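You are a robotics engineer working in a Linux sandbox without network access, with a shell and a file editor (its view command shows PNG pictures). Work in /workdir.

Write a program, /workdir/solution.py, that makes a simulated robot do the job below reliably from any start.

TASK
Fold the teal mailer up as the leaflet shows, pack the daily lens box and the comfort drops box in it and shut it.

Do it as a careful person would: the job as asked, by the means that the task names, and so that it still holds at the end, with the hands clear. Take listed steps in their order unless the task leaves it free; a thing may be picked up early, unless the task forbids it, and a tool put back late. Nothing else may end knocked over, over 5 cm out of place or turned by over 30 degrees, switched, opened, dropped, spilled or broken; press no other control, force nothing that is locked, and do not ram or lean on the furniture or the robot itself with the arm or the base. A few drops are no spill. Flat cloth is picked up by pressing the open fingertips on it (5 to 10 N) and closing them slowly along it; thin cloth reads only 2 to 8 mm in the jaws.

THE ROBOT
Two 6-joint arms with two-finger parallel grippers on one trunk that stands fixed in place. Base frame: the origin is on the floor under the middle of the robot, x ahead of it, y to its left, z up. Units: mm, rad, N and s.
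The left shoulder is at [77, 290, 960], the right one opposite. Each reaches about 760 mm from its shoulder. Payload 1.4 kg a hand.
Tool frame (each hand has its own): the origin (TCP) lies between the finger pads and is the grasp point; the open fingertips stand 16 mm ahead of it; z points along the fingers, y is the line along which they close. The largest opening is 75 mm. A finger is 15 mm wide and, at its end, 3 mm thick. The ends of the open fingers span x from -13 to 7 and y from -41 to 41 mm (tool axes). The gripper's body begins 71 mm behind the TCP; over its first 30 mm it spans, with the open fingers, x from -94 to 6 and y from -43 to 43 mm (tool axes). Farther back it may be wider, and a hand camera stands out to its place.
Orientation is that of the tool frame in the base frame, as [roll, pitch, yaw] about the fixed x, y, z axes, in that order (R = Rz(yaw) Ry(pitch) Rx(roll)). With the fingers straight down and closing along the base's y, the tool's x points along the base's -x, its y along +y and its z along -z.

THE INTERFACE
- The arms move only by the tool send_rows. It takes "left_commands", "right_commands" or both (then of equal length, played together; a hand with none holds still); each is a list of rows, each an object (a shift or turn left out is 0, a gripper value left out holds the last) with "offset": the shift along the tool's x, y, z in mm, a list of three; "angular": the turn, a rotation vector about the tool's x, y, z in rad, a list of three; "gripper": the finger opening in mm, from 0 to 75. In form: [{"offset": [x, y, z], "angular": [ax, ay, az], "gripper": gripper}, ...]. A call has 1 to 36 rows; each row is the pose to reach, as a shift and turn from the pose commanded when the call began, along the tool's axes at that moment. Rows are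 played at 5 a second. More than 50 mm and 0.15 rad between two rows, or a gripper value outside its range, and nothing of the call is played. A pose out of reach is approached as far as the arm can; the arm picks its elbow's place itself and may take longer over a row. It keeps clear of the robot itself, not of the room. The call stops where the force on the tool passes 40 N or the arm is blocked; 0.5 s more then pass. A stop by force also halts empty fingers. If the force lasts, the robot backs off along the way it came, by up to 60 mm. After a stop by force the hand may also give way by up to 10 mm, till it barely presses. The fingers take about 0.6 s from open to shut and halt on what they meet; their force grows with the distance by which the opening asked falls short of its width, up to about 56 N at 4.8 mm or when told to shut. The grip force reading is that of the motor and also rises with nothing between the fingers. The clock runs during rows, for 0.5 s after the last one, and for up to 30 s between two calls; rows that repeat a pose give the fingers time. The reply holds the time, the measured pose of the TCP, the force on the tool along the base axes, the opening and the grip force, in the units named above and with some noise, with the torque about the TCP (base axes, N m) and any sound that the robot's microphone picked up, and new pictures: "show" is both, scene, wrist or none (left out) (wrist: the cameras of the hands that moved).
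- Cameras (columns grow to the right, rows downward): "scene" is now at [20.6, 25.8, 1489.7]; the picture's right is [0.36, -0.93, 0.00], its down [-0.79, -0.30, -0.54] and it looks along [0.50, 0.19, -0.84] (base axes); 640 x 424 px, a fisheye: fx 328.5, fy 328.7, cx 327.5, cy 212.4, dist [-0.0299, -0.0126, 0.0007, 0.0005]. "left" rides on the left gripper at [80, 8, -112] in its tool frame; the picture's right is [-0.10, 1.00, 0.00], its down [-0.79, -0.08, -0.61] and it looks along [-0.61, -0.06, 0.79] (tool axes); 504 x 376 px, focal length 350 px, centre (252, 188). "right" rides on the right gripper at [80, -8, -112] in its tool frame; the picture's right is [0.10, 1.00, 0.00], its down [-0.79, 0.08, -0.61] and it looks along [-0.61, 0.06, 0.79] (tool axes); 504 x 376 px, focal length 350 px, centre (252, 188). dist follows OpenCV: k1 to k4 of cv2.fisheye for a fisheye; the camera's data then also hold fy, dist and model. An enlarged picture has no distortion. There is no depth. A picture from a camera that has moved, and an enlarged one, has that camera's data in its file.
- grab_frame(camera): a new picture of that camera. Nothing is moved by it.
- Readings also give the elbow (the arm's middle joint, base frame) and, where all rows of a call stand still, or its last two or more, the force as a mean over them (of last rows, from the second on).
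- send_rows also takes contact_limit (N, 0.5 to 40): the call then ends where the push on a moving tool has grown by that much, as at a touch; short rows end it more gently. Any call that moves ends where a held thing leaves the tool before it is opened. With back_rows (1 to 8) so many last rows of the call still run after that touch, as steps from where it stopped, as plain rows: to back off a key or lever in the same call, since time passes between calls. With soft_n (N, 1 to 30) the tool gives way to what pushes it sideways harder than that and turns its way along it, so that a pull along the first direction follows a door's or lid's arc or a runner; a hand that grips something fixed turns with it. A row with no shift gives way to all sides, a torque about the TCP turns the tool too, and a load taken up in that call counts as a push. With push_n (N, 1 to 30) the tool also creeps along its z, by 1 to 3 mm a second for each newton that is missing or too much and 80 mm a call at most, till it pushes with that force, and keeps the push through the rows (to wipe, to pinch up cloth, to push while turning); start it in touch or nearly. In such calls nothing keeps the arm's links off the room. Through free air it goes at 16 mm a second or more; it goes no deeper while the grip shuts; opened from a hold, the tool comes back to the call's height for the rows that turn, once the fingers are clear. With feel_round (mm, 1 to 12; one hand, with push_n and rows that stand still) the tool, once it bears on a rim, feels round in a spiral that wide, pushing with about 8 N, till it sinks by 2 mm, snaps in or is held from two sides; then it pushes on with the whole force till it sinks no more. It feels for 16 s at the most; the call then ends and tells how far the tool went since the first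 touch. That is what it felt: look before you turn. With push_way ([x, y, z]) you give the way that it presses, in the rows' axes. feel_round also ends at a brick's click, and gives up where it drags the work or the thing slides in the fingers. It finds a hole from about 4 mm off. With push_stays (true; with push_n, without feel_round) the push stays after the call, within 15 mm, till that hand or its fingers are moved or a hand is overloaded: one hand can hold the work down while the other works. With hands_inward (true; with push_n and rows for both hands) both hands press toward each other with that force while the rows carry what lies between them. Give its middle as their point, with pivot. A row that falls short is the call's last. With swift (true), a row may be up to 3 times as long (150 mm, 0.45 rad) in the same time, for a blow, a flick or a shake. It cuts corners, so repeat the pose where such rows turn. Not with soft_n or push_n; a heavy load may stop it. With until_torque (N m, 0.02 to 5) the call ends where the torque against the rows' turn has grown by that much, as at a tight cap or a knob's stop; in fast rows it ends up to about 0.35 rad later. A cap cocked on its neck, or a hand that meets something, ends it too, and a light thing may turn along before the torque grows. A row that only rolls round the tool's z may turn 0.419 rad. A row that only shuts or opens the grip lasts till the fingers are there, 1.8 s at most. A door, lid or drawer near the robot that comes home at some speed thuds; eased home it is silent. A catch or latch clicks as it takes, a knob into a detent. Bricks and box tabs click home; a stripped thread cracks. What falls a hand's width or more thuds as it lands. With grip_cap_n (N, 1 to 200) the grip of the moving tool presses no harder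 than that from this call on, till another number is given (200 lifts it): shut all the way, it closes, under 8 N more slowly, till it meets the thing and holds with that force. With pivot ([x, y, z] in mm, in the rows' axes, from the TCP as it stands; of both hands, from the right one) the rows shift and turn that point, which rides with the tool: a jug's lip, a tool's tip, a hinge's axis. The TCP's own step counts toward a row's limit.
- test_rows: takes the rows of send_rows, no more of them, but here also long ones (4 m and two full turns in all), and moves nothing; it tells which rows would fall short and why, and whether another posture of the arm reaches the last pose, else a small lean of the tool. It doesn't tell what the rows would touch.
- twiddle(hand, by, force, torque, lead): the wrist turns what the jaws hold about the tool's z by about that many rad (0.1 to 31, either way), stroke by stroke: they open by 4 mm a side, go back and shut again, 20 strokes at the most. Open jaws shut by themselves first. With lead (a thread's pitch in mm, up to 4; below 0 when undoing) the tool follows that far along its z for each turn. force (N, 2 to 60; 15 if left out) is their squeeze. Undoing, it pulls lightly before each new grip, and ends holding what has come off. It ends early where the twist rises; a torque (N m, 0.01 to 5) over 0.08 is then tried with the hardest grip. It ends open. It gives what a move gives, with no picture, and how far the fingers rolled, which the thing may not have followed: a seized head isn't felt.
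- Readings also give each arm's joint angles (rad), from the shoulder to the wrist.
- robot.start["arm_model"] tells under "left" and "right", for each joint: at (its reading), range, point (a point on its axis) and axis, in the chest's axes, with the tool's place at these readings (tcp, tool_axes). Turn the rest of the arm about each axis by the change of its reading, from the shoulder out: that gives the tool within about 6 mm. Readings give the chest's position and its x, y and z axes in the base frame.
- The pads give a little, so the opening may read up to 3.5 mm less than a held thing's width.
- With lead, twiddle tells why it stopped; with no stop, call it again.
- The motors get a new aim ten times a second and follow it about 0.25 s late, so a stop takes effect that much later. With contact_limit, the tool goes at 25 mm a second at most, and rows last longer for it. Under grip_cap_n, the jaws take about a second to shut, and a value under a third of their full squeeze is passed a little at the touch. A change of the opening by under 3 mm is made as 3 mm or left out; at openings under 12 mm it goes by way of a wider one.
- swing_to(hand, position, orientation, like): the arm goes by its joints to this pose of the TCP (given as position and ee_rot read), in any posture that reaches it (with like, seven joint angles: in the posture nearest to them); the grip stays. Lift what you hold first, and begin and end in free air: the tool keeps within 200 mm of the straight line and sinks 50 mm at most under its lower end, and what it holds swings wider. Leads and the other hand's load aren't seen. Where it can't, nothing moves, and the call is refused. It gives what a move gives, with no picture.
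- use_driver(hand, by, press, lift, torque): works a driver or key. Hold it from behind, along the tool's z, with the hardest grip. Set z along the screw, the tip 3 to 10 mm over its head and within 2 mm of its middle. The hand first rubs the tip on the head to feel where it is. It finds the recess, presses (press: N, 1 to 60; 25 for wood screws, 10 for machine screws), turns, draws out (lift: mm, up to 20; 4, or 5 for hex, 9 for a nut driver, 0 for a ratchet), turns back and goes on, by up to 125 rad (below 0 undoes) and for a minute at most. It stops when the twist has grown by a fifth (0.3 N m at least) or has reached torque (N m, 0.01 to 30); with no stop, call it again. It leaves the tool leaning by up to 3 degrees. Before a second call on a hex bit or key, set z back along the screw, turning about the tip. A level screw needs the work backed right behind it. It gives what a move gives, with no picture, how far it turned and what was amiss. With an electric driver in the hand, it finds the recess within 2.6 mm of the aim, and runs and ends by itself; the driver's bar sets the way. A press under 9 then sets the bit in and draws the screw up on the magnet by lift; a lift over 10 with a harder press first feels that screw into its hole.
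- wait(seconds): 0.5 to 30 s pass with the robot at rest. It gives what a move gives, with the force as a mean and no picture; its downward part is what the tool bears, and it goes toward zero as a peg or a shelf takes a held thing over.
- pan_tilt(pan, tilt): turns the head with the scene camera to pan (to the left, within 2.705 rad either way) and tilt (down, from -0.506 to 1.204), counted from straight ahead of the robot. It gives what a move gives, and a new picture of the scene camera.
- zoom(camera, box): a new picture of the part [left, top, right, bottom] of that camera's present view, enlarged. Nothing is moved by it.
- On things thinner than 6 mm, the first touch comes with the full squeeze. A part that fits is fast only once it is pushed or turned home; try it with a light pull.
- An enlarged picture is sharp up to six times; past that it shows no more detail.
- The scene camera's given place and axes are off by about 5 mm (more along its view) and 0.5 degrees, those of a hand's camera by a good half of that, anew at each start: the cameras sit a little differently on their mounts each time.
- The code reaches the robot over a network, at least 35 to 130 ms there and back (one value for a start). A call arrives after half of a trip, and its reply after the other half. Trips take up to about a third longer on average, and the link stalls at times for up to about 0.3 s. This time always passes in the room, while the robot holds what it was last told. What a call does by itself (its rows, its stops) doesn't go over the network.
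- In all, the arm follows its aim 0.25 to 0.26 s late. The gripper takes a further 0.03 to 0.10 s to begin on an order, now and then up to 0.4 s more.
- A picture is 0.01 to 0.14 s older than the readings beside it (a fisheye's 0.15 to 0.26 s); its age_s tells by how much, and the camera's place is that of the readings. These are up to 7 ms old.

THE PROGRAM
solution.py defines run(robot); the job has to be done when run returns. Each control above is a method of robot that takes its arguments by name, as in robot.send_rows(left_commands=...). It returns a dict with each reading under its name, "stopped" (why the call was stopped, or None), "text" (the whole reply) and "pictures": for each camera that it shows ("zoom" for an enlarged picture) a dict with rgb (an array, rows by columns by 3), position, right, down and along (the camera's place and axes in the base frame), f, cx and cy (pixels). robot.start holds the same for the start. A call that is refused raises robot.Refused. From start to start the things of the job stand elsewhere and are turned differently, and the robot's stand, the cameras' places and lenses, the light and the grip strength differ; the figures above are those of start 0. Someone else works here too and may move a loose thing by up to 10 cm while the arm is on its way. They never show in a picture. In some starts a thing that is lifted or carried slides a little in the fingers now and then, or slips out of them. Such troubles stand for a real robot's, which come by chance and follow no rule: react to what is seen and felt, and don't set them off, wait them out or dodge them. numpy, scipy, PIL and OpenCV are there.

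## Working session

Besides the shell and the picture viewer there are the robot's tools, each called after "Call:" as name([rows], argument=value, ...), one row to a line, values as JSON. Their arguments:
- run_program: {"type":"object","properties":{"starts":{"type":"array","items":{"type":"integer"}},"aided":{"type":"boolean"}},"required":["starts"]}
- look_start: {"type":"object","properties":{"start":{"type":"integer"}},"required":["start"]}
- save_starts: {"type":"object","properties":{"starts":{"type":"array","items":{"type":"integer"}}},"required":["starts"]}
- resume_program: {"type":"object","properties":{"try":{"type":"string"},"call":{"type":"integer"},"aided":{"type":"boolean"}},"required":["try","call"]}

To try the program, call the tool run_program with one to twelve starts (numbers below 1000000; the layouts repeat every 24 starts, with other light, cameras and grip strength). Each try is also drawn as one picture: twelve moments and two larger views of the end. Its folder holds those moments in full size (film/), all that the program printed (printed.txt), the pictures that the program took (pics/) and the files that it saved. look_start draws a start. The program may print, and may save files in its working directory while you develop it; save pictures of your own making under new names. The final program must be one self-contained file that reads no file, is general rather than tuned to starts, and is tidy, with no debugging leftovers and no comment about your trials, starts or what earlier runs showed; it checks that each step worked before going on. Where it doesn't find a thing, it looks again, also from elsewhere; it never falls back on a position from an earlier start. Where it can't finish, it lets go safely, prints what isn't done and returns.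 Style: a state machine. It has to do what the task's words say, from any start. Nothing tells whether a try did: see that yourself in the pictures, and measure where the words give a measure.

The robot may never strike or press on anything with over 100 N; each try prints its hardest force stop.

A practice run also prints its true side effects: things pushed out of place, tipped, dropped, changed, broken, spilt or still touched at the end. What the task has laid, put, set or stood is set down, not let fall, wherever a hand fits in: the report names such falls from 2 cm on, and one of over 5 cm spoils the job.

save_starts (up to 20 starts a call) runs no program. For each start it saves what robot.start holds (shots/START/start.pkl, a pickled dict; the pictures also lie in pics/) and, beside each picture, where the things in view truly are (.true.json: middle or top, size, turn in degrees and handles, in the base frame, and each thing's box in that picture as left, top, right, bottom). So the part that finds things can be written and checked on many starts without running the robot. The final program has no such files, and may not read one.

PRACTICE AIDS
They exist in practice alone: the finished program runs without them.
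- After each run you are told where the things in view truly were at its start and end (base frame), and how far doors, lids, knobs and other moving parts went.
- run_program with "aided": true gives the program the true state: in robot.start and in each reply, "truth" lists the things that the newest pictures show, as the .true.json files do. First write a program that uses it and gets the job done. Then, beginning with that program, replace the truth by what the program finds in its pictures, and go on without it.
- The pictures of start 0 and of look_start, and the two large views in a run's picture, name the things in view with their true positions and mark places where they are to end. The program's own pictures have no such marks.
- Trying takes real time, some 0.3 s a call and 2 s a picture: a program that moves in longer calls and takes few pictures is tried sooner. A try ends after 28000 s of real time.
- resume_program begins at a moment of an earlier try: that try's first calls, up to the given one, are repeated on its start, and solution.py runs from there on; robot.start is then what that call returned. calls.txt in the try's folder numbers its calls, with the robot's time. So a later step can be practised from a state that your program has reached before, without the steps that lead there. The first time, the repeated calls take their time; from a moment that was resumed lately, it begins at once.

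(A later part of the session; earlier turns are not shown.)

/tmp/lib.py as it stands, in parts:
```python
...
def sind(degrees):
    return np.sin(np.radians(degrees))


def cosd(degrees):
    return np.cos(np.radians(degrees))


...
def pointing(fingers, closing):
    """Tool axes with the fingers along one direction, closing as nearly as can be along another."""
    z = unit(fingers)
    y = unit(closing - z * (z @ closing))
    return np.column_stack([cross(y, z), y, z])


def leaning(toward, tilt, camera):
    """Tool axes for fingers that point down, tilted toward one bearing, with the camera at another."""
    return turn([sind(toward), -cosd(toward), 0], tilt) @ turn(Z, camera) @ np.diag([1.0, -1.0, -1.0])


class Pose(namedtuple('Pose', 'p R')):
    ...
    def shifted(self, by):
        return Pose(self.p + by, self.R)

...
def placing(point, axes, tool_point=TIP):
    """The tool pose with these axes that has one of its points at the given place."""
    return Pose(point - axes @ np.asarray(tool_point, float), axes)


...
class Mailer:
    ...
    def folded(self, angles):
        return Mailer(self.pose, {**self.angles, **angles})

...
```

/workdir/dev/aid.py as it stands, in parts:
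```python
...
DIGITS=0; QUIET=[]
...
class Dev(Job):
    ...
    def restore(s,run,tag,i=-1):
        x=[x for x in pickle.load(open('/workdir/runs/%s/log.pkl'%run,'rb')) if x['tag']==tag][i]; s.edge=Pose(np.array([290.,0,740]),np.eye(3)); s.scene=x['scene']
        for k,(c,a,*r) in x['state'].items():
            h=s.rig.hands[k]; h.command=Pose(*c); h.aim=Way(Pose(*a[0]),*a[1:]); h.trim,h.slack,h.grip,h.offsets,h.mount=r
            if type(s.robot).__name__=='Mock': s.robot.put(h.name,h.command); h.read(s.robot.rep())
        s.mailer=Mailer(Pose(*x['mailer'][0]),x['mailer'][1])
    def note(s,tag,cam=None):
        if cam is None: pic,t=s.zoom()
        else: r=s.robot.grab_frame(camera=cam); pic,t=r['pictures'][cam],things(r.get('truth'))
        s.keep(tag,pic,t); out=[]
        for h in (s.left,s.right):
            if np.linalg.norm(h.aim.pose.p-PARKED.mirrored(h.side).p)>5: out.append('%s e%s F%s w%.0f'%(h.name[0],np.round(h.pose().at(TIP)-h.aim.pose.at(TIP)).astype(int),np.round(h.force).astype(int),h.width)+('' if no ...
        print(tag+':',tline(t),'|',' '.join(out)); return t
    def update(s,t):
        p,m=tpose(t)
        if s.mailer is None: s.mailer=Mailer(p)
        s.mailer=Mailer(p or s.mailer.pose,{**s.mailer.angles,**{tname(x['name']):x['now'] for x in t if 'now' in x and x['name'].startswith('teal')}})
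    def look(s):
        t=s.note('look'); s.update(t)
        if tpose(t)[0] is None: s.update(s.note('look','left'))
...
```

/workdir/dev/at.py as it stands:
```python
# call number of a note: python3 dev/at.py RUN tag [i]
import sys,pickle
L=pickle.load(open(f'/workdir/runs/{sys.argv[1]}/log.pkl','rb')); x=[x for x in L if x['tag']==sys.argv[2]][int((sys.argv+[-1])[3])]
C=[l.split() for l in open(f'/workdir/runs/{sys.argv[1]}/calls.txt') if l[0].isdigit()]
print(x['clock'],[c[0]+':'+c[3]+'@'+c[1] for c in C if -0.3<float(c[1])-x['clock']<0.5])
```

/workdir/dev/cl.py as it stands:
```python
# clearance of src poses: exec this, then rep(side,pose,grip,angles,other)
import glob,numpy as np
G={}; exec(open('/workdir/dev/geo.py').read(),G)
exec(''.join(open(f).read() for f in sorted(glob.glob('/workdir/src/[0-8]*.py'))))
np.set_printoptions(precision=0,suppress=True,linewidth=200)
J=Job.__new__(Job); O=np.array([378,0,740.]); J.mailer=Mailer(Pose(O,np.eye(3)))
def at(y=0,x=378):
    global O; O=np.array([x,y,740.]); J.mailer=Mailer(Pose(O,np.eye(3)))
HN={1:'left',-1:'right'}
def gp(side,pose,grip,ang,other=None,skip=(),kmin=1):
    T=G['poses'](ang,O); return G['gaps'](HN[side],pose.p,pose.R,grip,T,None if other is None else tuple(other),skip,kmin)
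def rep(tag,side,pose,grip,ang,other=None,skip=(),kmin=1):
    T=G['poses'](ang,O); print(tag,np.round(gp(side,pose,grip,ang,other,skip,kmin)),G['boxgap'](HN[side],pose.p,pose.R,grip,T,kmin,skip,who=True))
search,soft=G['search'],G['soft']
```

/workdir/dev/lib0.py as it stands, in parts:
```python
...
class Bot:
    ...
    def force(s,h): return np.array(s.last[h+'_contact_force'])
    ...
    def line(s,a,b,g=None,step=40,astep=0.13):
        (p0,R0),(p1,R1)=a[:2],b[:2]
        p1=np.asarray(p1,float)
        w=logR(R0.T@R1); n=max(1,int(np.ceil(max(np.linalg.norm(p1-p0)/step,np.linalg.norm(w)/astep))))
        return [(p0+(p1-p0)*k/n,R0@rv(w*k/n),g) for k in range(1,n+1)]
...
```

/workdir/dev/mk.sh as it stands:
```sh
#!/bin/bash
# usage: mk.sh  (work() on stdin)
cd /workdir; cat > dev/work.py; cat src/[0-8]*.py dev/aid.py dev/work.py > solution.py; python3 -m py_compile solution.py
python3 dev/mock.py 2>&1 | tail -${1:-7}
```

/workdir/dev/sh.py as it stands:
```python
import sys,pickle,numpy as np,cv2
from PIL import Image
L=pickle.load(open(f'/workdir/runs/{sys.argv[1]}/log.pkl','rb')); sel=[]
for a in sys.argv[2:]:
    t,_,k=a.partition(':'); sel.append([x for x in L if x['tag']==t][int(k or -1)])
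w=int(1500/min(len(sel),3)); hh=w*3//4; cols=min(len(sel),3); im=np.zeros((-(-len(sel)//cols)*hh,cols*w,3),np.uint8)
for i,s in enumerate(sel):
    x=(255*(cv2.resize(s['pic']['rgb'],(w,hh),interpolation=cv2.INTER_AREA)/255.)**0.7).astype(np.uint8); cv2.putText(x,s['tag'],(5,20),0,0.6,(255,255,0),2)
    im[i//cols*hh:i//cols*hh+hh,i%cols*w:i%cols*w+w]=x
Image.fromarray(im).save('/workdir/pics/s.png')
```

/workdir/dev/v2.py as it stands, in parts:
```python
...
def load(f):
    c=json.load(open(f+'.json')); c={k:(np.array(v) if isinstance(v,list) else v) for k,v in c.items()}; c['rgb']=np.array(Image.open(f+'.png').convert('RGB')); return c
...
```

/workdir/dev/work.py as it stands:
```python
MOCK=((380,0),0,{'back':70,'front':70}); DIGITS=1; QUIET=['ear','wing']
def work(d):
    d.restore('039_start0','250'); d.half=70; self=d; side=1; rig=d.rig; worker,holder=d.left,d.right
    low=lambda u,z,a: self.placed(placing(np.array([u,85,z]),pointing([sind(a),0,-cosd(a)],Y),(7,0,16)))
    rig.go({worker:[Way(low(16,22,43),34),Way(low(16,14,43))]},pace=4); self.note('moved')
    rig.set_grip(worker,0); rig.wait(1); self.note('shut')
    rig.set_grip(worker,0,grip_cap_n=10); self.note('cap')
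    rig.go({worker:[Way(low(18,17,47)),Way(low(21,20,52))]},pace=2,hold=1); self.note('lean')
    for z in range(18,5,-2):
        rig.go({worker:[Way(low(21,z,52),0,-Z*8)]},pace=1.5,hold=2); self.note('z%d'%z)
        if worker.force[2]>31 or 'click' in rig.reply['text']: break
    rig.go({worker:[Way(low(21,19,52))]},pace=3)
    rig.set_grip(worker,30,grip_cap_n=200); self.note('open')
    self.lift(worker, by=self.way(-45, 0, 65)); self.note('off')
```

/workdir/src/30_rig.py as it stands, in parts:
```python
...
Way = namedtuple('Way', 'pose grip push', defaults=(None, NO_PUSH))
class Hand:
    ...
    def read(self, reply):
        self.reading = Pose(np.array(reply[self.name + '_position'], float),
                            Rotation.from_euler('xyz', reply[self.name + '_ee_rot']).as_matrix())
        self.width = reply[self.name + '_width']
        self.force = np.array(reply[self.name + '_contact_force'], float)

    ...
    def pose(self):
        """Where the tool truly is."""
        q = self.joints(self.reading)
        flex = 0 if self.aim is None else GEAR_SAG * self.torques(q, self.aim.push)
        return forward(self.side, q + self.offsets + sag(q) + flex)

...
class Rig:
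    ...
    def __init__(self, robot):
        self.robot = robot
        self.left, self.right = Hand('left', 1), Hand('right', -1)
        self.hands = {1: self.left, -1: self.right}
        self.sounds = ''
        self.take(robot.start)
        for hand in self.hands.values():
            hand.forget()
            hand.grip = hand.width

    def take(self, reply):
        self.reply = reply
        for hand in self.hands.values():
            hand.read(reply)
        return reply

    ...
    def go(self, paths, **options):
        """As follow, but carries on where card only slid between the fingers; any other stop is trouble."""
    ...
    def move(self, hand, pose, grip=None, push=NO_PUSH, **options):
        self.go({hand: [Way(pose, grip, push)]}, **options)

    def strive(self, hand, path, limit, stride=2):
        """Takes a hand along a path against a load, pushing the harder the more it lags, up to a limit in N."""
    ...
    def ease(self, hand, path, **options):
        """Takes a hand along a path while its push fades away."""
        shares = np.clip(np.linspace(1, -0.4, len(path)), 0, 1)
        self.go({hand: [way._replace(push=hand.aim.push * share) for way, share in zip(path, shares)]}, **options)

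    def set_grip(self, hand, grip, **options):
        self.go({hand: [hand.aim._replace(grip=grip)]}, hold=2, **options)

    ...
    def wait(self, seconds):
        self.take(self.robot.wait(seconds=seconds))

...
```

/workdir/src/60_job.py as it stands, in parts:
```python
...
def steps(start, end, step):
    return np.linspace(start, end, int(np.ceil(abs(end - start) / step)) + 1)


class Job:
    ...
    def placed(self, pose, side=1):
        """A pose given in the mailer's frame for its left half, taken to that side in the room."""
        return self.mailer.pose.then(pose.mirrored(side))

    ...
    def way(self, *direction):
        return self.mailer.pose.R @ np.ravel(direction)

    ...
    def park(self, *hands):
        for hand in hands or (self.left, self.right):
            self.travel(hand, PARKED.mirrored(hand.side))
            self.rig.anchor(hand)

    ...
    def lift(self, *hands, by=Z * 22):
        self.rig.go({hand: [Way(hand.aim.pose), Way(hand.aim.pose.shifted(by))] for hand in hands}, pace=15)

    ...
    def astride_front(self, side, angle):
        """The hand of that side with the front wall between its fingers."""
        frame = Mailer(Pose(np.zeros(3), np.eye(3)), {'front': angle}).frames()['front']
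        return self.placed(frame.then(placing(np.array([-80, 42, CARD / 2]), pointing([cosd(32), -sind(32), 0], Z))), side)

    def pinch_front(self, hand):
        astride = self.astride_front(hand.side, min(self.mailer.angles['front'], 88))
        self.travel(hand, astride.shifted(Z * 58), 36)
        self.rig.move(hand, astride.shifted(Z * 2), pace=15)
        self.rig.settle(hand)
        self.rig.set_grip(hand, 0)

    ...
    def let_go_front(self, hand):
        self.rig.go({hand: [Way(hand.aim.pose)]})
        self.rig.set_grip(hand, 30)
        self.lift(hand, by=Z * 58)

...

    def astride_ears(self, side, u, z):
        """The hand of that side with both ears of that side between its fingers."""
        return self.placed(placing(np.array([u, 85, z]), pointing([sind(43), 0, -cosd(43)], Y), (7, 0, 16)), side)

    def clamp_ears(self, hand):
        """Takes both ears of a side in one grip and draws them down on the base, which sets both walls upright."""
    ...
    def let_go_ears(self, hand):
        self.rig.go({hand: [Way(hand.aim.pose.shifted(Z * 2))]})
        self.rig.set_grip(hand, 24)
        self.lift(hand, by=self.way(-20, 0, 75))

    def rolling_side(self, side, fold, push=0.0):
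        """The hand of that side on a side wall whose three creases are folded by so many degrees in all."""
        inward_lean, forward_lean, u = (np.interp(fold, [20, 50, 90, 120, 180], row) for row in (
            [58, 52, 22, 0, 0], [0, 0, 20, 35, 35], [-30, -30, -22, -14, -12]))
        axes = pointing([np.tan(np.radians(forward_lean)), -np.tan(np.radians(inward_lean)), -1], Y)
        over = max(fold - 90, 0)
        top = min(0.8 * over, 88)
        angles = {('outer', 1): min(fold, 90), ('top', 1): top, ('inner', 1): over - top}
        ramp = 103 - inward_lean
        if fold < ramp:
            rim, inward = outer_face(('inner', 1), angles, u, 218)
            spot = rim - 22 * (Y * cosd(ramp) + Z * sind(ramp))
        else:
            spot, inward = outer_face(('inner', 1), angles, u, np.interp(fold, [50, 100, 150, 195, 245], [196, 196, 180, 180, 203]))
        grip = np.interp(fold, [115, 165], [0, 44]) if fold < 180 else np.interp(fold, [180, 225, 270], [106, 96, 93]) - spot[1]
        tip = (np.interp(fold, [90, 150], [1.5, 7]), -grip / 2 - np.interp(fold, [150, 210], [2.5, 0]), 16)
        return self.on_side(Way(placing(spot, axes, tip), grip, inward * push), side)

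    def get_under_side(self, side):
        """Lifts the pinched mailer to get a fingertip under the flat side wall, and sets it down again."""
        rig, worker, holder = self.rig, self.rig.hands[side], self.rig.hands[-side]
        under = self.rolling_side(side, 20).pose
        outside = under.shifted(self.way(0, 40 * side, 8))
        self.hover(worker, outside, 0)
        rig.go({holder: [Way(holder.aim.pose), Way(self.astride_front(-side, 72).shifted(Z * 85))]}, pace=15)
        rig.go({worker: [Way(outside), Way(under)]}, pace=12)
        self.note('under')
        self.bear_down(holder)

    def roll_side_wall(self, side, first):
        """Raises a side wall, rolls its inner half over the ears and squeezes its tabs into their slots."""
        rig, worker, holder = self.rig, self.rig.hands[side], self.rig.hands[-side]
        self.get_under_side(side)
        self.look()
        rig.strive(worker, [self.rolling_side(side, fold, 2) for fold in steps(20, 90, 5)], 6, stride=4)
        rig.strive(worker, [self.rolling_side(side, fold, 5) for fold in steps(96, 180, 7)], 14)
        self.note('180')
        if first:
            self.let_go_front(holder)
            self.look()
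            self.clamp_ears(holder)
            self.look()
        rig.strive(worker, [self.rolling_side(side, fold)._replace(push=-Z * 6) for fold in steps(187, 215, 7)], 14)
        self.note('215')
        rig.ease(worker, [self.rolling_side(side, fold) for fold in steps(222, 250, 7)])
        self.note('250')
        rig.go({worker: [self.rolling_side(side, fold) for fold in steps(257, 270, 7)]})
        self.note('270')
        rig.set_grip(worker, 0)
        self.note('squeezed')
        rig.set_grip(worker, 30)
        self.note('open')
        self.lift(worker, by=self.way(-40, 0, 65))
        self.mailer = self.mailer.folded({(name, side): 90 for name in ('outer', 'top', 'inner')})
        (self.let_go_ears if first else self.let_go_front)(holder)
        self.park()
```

```bash
cd /workdir; python3 - <<'E'
s=open('src/60_job.py').read()
s=s.replace('''    def astride_ears(self, side, u, z):
        """The hand of that side with both ears of that side between its fingers."""
        return self.placed(placing(np.array([u, 85, z]), pointing([sind(43), 0, -cosd(43)], Y), (7, 0, 16)), side)
''','''    def astride_side(self, side, u, z, lean=43):
        """The hand of that side with the ears or the whole wall of that side between its fingers."""
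        return self.placed(placing(np.array([u, 85, z]), pointing([sind(lean), 0, -cosd(lean)], Y), (7, 0, 16)), side)
''').replace('astride_ears','astride_side')
s=s.replace('''(np.interp(fold, [20, 50, 90, 120, 180], row) for row in (
            [58, 52, 22, 0, 0], [0, 0, 20, 35, 35], [-30, -30, -22, -14, -12]))''','''(np.interp(fold, [20, 50, 90, 120, 200, 250], row) for row in (
            [58, 52, 22, 0, 0, 0], [0, 0, 20, 35, 35, 43], [-30, -30, -22, -14, -12, 12]))''')
s=s.replace('''    def get_under_side(self, side):''','''    def get_under_side(self, side, first):''')
s=s.replace('''        rig.go({holder: [Way(holder.aim.pose), Way(self.astride_front(-side, 72).shifted(Z * 85))]}, pace=15)''',
'''        raised = self.astride_front(-side, 72).shifted(Z * 85) if first else holder.aim.pose.shifted(Z * 50)
        rig.go({holder: [Way(holder.aim.pose), Way(raised)]}, pace=15)''')
i=s.index('    def roll_side_wall')
s=s[:i]+'''    def seat_tabs(self, hand):
        """Squeezes a rolled wall until its tabs are over their slots, then leans the gripper's body on its top."""
        rig, side = self.rig, hand.side
        for z in (14, 12, 10):
            rig.move(hand, self.astride_side(side, 16, z), 30, pace=4)
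            rig.set_grip(hand, 0)
            rig.wait(1)
            self.note('shut')
            if hand.width < 11:
                break
        rig.clicks = 0
        rig.set_grip(hand, 0, grip_cap_n=10)
        rig.go({hand: [Way(self.astride_side(side, 18, 17, 47)), Way(self.astride_side(side, 21, 21, 52))]}, pace=2, hold=1)
        for z in steps(20, 8, 1.2):
            if rig.clicks >= 2 or hand.force[2] > 31:
                break
            rig.move(hand, self.astride_side(side, 21, z, 52), push=-Z * 8, hold=2)
        self.note('pressed')
        rig.move(hand, self.astride_side(side, 21, 20, 52))
        rig.set_grip(hand, 30, grip_cap_n=200)
        return rig.clicks >= 2

    def roll_side_wall(self, side, first):
        """Raises a side wall, rolls its inner half over the ears and squeezes its tabs into their slots."""
        rig, worker, holder = self.rig, self.rig.hands[side], self.rig.hands[-side]
        self.pinch_front(holder)
        self.get_under_side(side, first)
        self.look()
        rig.strive(worker, [self.rolling_side(side, fold, 2) for fold in steps(20, 90, 5)], 6, stride=4)
        self.note('90')
        rig.strive(worker, [self.rolling_side(side, fold, 5) for fold in steps(96, 180, 7)], 14)
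        self.note('180')
        if first:
            self.let_go_front(holder)
            self.look()
            self.clamp_ears(holder)
            self.look()
        rig.strive(worker, [self.rolling_side(side, fold)._replace(push=-Z * 6) for fold in steps(187, 215, 7)], 14)
        self.note('215')
        rig.ease(worker, [self.rolling_side(side, fold) for fold in steps(222, 250, 7)])
        self.note('250')
        print(self.seat_tabs(worker))
        self.lift(worker, by=self.way(-45, 0, 65))
        self.mailer = self.mailer.folded({(name, side): 90 for name in ('outer', 'top', 'inner')})
        (self.let_go_ears if first else self.let_go_front)(holder)
        self.park()
'''
open('src/60_job.py','w').write(s)
s=open('src/30_rig.py').read()
s=s.replace("        self.sounds = ''\n","        self.clicks = 0\n")
s=s.replace("        self.reply = reply\n","        self.reply = reply\n        self.clicks += sum(line.count('click') for line in reply['text'].splitlines() if line.startswith('heard'))\n")
open('src/30_rig.py','w').write(s)
E
python3 dev/at.py 046_start0 off
dev/mk.sh <<'E'
MOCK=((380,0),0,{'back':70,'front':70}); DIGITS=1; QUIET=['ear']
def work(d):
    d.restore('046_start0','off'); d.half=80; self=d; side=1; rig=d.rig
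    self.mailer = self.mailer.folded({(name, side): 90 for name in ('outer', 'top', 'inner')})
    self.let_go_ears(d.right); self.park(); d.look(); d.mailer.angles.update(back=91,front=88)
    self.roll_side_wall(-1,False); d.look(); d.note('end')
E
```

```text
471.2 ['489:send_rows@471.2', '490:zoom@471.2']
mock ok 131 calls 78 s; cpu 1.0
```

Call:
resume_program(try="runs/046_start0", call=490, aided=true)

```text
start 0: the program ran to its end; ended at 562 s after 120 calls; force stops 0; side effects: none; picture: runs/047_start0/film.png
truly, at the start (base frame, mm): teal mailer middle [461.0, -58.0, 741.0], turned -86.0 degrees; daily lens box middle [450.0, 282.0, 750.0], turned 140.0 degrees; teal mailer inside top [465.0, -57.0, 743.0], turned -86.0 degrees; comfort drops box middle [468.0, -362.0, 749.0], turned -164.0 degrees; teal mailer left front ear middle [370.0, 45.0, 741.0], turned to -0.0 degrees (shut 90.0, open 0.0); teal mailer left inner wall middle [448.0, 131.0, 741.0], turned to 0.0 degrees (shut 90.0, open 0.0); teal mailer left wall top middle [450.0, 97.0, 741.0], turned to 0.0 degrees (shut 90.0, open 0.0); teal mailer left outer wall middle [453.0, 62.0, 741.0], turned to -0.0 degrees (shut 90.0, open 0.0); teal mailer front wall middle [376.0, -63.0, 741.0], turned to 0.0 degrees (shut 90.0, open 0.0); teal mailer left back ear middle [537.0, 56.0, 741.0], turned to 0.0 degrees (shut 90.0, open 0.0); mailing box middle [617.0, -518.0, 770.0], turned 155.0 degrees; teal mailer back wall middle [546.0, -52.0, 741.0], turned to -0.0 degrees (shut 90.0, open 0.0); teal mailer right front ear middle [384.0, -172.0, 741.0], turned to -0.0 degrees (shut 90.0, open 0.0); teal mailer left lid wing middle [623.0, 53.0, 741.0], turned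 to 0.0 degrees (shut 90.0, open 0.0); teal mailer right inner wall middle [473.0, -246.0, 741.0], turned to 0.0 degrees (shut 90.0, open 0.0); teal mailer right outer wall middle [469.0, -177.0, 741.0], turned to -0.0 degrees (shut 90.0, open 0.0)
truly, at the end (base frame, mm): teal mailer middle [381.0, -9.0, 741.0], turned -88.0 degrees; daily lens box middle [450.0, 282.0, 750.0], turned 140.0 degrees; teal mailer inside top [385.0, -9.0, 743.0], turned -88.0 degrees; comfort drops box middle [468.0, -362.0, 749.0], turned -164.0 degrees; teal mailer right lid wing middle [438.0, -107.0, 857.0], turned to 0.0 degrees (shut 90.0, open 0.0); teal mailer left lid wing middle [431.0, 93.0, 857.0], turned to 1.4 degrees (shut 90.0, open 0.0); teal mailer right wall top middle [384.0, -94.0, 805.0], turned to 80.9 degrees (shut 90.0, open 0.0); teal mailer right outer wall middle [384.0, -97.0, 773.0], turned to 89.6 degrees (shut 90.0, open 0.0); teal mailer left wall top middle [378.0, 76.0, 805.0], turned to 81.2 degrees (shut 90.0, open 0.0); teal mailer right inner wall middle [384.0, -90.0, 775.0], turned to 98.4 degrees (shut 90.0, open 0.0); teal mailer left front ear middle [348.0, 75.0, 771.0], turned to 89.5 degrees (shut 90.0, open 0.0); teal mailer left outer wall middle [378.0, 80.0, 773.0], turned to 89.6 degrees (shut 90.0, open 0.0); teal mailer left inner wall middle [378.0, 72.0, 775.0], turned to 98.1 degrees (shut 90.0, open 0.0); mailing box middle [617.0, -518.0, 770.0], turned 155.0 degrees; orange t-shirt middle [652.0, 387.0, 768.0], its own corners (two of the hem, then the upper outer ends) [[589.0, 405.0, 742.0], [618.0, 318.0, 742.0], [648.0, 291.0, 741.0], [608.0, 469.0, 741.0]], the middle of its top edge [752.0, 366.0, 742.0], 20% lying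 open; teal mailer tuck flap middle [435.0, -7.0, 937.0], turned to -0.0 degrees (shut 90.0, open 0.0)
truly, parts that move: teal mailer left front ear turns from 90 (shut) to 0 (open) degrees: -0 at the start, -0 to 90.5 on the way, 89.5 at the end; teal mailer left inner wall turns from 90 (shut) to 0 (open) degrees: 0 at the start, 0 to 111.1 on the way, 98.1 at the end; teal mailer left wall top turns from 90 (shut) to 0 (open) degrees: 0 at the start, 0 to 85.9 on the way, 81.2 at the end; teal mailer left outer wall turns from 90 (shut) to 0 (open) degrees: -0 at the start, -0 to 90.1 on the way, 89.6 at the end; teal mailer front wall turns from 90 (shut) to 0 (open) degrees: 0 at the start, 0 to 91.2 on the way, 90.4 at the end; teal mailer left back ear turns from 90 (shut) to 0 (open) degrees: 0 at the start, 0 to 0 on the way, 0 at the end; teal mailer back wall turns from 90 (shut) to 0 (open) degrees: -0 at the start, -0 to 91.3 on the way, 90.1 at the end; teal mailer right front ear turns from 90 (shut) to 0 (open) degrees: -0 at the start, -0 to 90.9 on the way, 89.5 at the end
look: M(382,-9,741) y1 t0 Li=98.1 Lo=89.6 Lt=81.2 | 
under: M(379,-6,790) y2 t1 Li=98.1 Lo=89.6 Lt=81.2 back=91.2 front=87.9 | l e[0 2 1] F[ 0 -1 -3] w2 r e[-2  0 -1] F[ 2 -2 -2] w0
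look: M(379,-6,742) y1 t0 Li=98.1 Lo=89.6 Lt=81.2 Ri=5.9 Ro=11.5 Rt=6.6 back=91.2 front=87.9 | l e[-2  3 -1] F[-1  1 27] w2 P[  0   0 -20] r e[ 0  0 -1] F[ 2 -2 -4] w0
90: M(379,-6,742) y2 t0 Li=98.1 Lo=89.6 Lt=81.2 Ri=4.7 Ro=84.7 Rt=5.3 back=90.1 front=88.1 | l e[-1  3 -1] F[-2  1 28] w2 P[  0   0 -20] r e[ 0 -1 -1] F[ 0 -1 -2] w0 P[1 0 0]
180: M(379,-6,742) y2 t0 Li=98.1 Lo=89.6 Lt=81.2 Ri=5.9 Ro=90.4 Rt=85.8 back=90.1 front=88.0 | l e[-1  3 -1] F[-2  1 28] w2 P[  0   0 -20] r e[-3  1 -2] F[-1 -3  1] w47 P[ 0  1 -3]
215: M(379,-6,742) y2 t0 Li=98.1 Lo=89.6 Lt=81.2 Ri=24.0 Ro=90.3 Rt=99.1 back=90.1 front=88.0 | l e[-1  3 -1] F[-2  1 27] w2 P[  0   0 -20] r e[1 0 0] F[-3  0  2] w44 P[ 1 -1 -3]
250: M(379,-6,742) y2 t0 Li=98.1 Lo=89.6 Lt=81.2 Ri=55.1 Ro=90.2 Rt=99.1 back=90.1 front=88.0 | l e[-1  3 -1] F[-1  1 28] w2 P[  0   0 -20] r e[-2  4 -1] F[-2  2  3] w30
shut: M(380,-6,742) y2 t0 Li=98.1 Lo=89.6 Lt=81.2 Ri=106.6 Ro=89.9 Rt=73.6 back=90.1 front=87.7 | l e[-1  3 -2] F[-1  2 28] w2 P[  0   0 -20] r e[3 1 1] F[-2  1  4] w8
SOUND ['heard: click, click']
pressed: M(380,-6,745) y2 t4 Li=98.1 Lo=89.6 Lt=81.2 Ri=99.7 Ro=89.7 Rt=80.6 back=90.1 front=91.1 | l e[-1  3 -2] F[-2  1 28] w2 P[  0   0 -20] r e[0 3 2] F[-3  1 22] w9 P[ 0  0 -8]
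True
look: M(381,-9,741) y2 t0 Li=98.1 Lo=89.6 Lt=81.2 Ri=98.4 Ro=89.6 Rt=80.9 | 
end: M(381,-9,741) y2 t0 Li=98.1 Lo=89.6 Lt=81.2 Ri=98.4 Ro=89.6 Rt=80.9 |
```

```bash
cd /workdir; python3 dev/at.py 047_start0 end; python3 dev/sh.py 047_start0 90 180 215 shut pressed end; python3 - <<'E'
import cv2,numpy as np
a=cv2.imread('/workdir/runs/004_start0/pics/008_zoom.png'); b=cv2.imread('/workdir/runs/004_start0/pics/006_zoom.png'); c=cv2.imread('/workdir/runs/004_start0/pics/007_zoom.png')
cv2.imwrite('/workdir/pics/g.png',np.hstack([cv2.resize(x,(640,640)) for x in (b,c,a)]))
E
```

```text
561.9 ['608:swing_to@561.9', '609:zoom@562.0', '610:zoom@562.1']
```

View /workdir/pics/s.png

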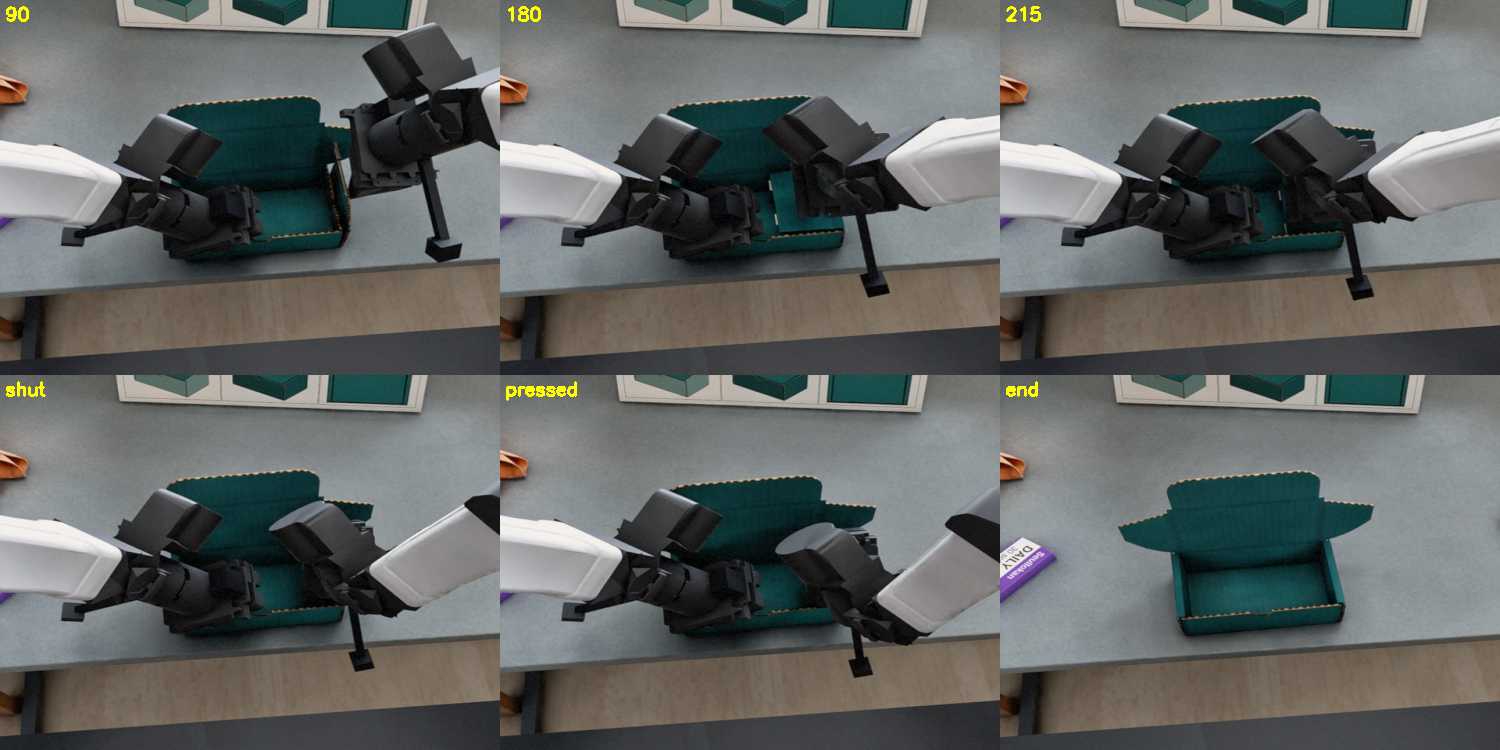

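View /workdir/pics/g.png

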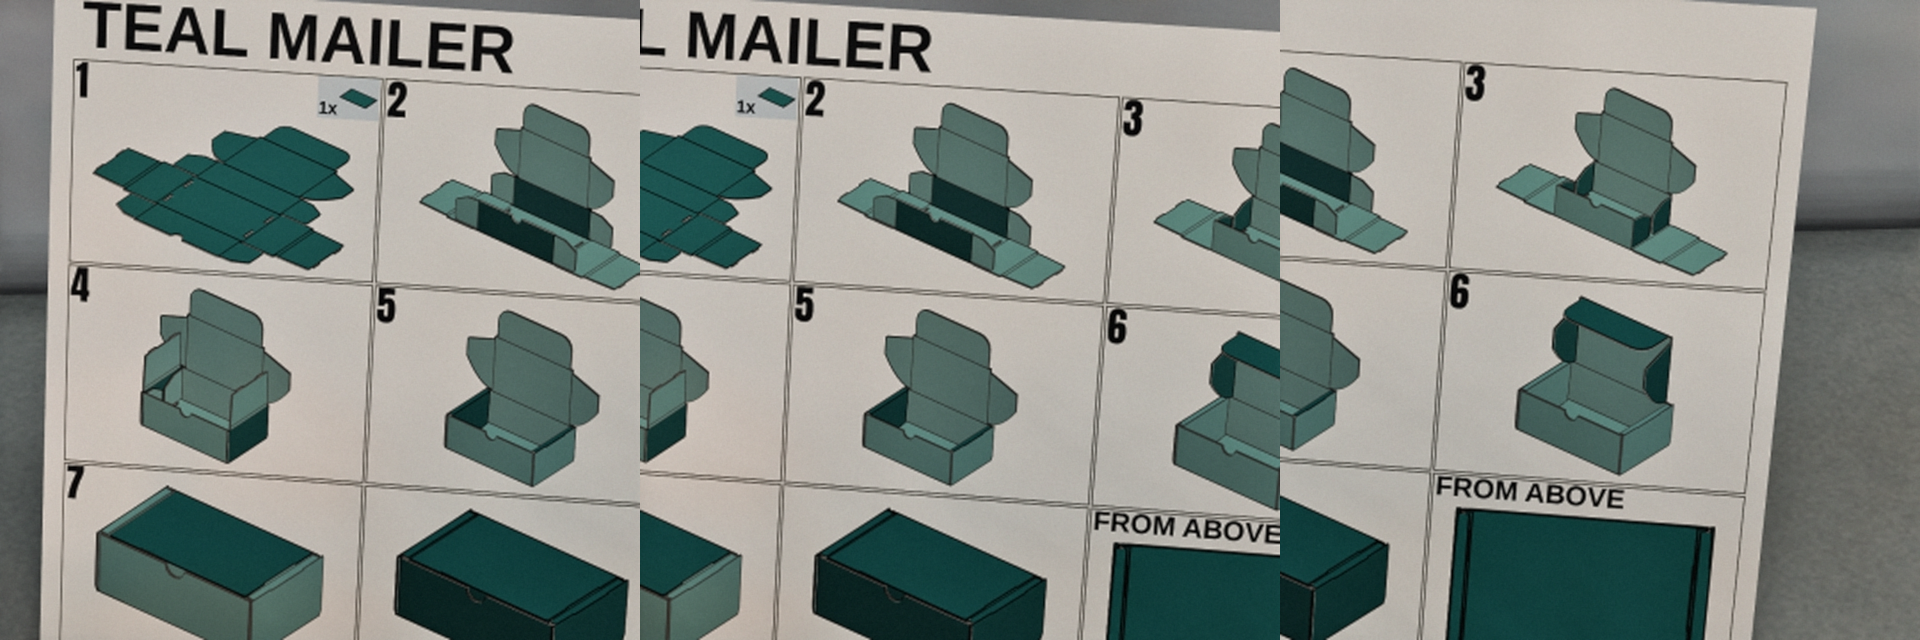

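```bash
cd /workdir
cat > dev/t22.py <<'E'
exec(open('/workdir/dev/cl.py').read())
BOX={'B':90,'F':89,'Lf':90,'Lb':90,'Rf':90,'Rb':90,'Lo':90,'Lt':85,'Li':95,'Ro':90,'Rt':85,'Ri':95}
def who(side,p,g,ang,skip=(),kmin=0): return G['boxgap'](HN[side],p.p,p.R,g,G['poses'](ang,O),kmin,skip,who=True)
if __name__=='__main__':
  for y in (-60,0,60):
    at(y)
    for lean in (0,20,30,40):
      for u in (0,-8):
        out=[]
        for z in (8,30,85):
            p=J.placed(placing(np.array([u,0,z]),leaning(-90,lean,90),(1.5,0,16)))
            out.append((who(1,p,60,BOX,('base',)),int(gp(1,p,60,BOX)[0])))
        print(y,lean,u,out)
E
python3 dev/t22.py; python3 - <<'E'
import pickle
L=pickle.load(open('/workdir/runs/047_start0/log.pkl','rb'))
for t in L[-1]['truth']:
    if any(w in t['name'] for w in ('lid','tuck','inside','box')): print({k:v for k,v in t.items() if k!='box'})
E
```

```text
-60 0 0 [(('T', -11), 26), (('T', -10), 23), (('lid', 2), 8)]
-60 0 -8 [(('T', -4), 32), (('T', -3), 29), (('lid', 10), 13)]
-60 20 0 [(('T', -20), 76), (('T', -18), 71), (('lid', 2), 58)]
-60 20 -8 [(('T', -11), 78), (('T', -10), 73), (('lid', 10), 60)]
-60 30 0 [(('T', -20), 93), (('T', -18), 91), (('lid', 2), 77)]
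-60 30 -8 [(('T', -12), 93), (('T', -10), 93), (('lid', 10), 79)]
-60 40 0 [(('T', -20), 82), (('T', -20), 82), (('lid', 2), 82)]
-60 40 -8 [(('T', -11), 82), (('T', -11), 82), (('lid', 10), 82)]
0 0 0 [(('T', -16), 49), (('T', -14), 45), (('lid', 2), 31)]
0 0 -8 [(('T', -8), 51), (('T', -7), 46), (('lid', 10), 33)]
0 20 0 [(('T', -24), 84), (('T', -22), 79), (('lid', 2), 65)]
0 20 -8 [(('T', -15), 86), (('T', -14), 80), (('lid', 10), 66)]
0 30 0 [(('T', -24), 90), (('T', -23), 90), (('lid', 2), 80)]
0 30 -8 [(('T', -16), 90), (('T', -15), 90), (('lid', 10), 82)]
0 40 0 [(('T', -25), 78), (('T', -25), 78), (('lid', 2), 78)]
0 40 -8 [(('T', -16), 78), (('T', -16), 78), (('lid', 10), 78)]
60 0 0 [(('T', -21), 61), (('T', -19), 56), (('lid', 2), 42)]
60 0 -8 [(('T', -13), 62), (('T', -12), 57), (('lid', 10), 44)]
60 20 0 [(('T', -28), 88), (('T', -26), 83), (('lid', 2), 68)]
60 20 -8 [(('T', -19), 90), (('T', -18), 84), (('lid', 10), 69)]
60 30 0 [(('T', -29), 85), (('T', -28), 86), (('lid', 2), 80)]
60 30 -8 [(('T', -21), 82), (('T', -20), 83), (('lid', 10), 81)]
60 40 0 [(('T', -30), 73), (('T', -30), 73), (('lid', 2), 73)]
60 40 -8 [(('T', -21), 73), (('T', -21), 74), (('lid', 10), 74)]
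{'name': 'daily lens box', 'centre': [450.0, 282.0, 750.0], 'size': [108.0, 52.0, 20.0], 'yaw': 140.0, 'tilt': 0, 'foot_top_z': [740.0, 760.0]}
{'name': 'teal mailer inside', 'top': [385.0, -9.0, 743.0], 'size': [132.0, 81.0], 'yaw': -88.0}
{'name': 'teal mailer right lid wing', 'centre': [438.0, -107.0, 857.0], 'handles': [[439.0, -130.0, 868.0]], 'moves': 'turns', 'axis': [0.0, 0.0, -1.0], 'pivot': [438.0, -84.0, 855.0], 'now': 0.0, 'shut_open': [90.0, 0.0]}
{'name': 'teal mailer left lid wing', 'centre': [431.0, 93.0, 857.0], 'handles': [[430.0, 116.0, 868.0]], 'moves': 'turns', 'axis': [0.0, 0.0, 1.0], 'pivot': [432.0, 70.0, 855.0], 'now': 1.4, 'shut_open': [90.0, 0.0]}
{'name': 'mailing box', 'centre': [617.0, -518.0, 770.0], 'size': [200.0, 140.0, 60.0], 'yaw': 155.0, 'tilt': 0, 'foot_top_z': [740.0, 800.0]}
```

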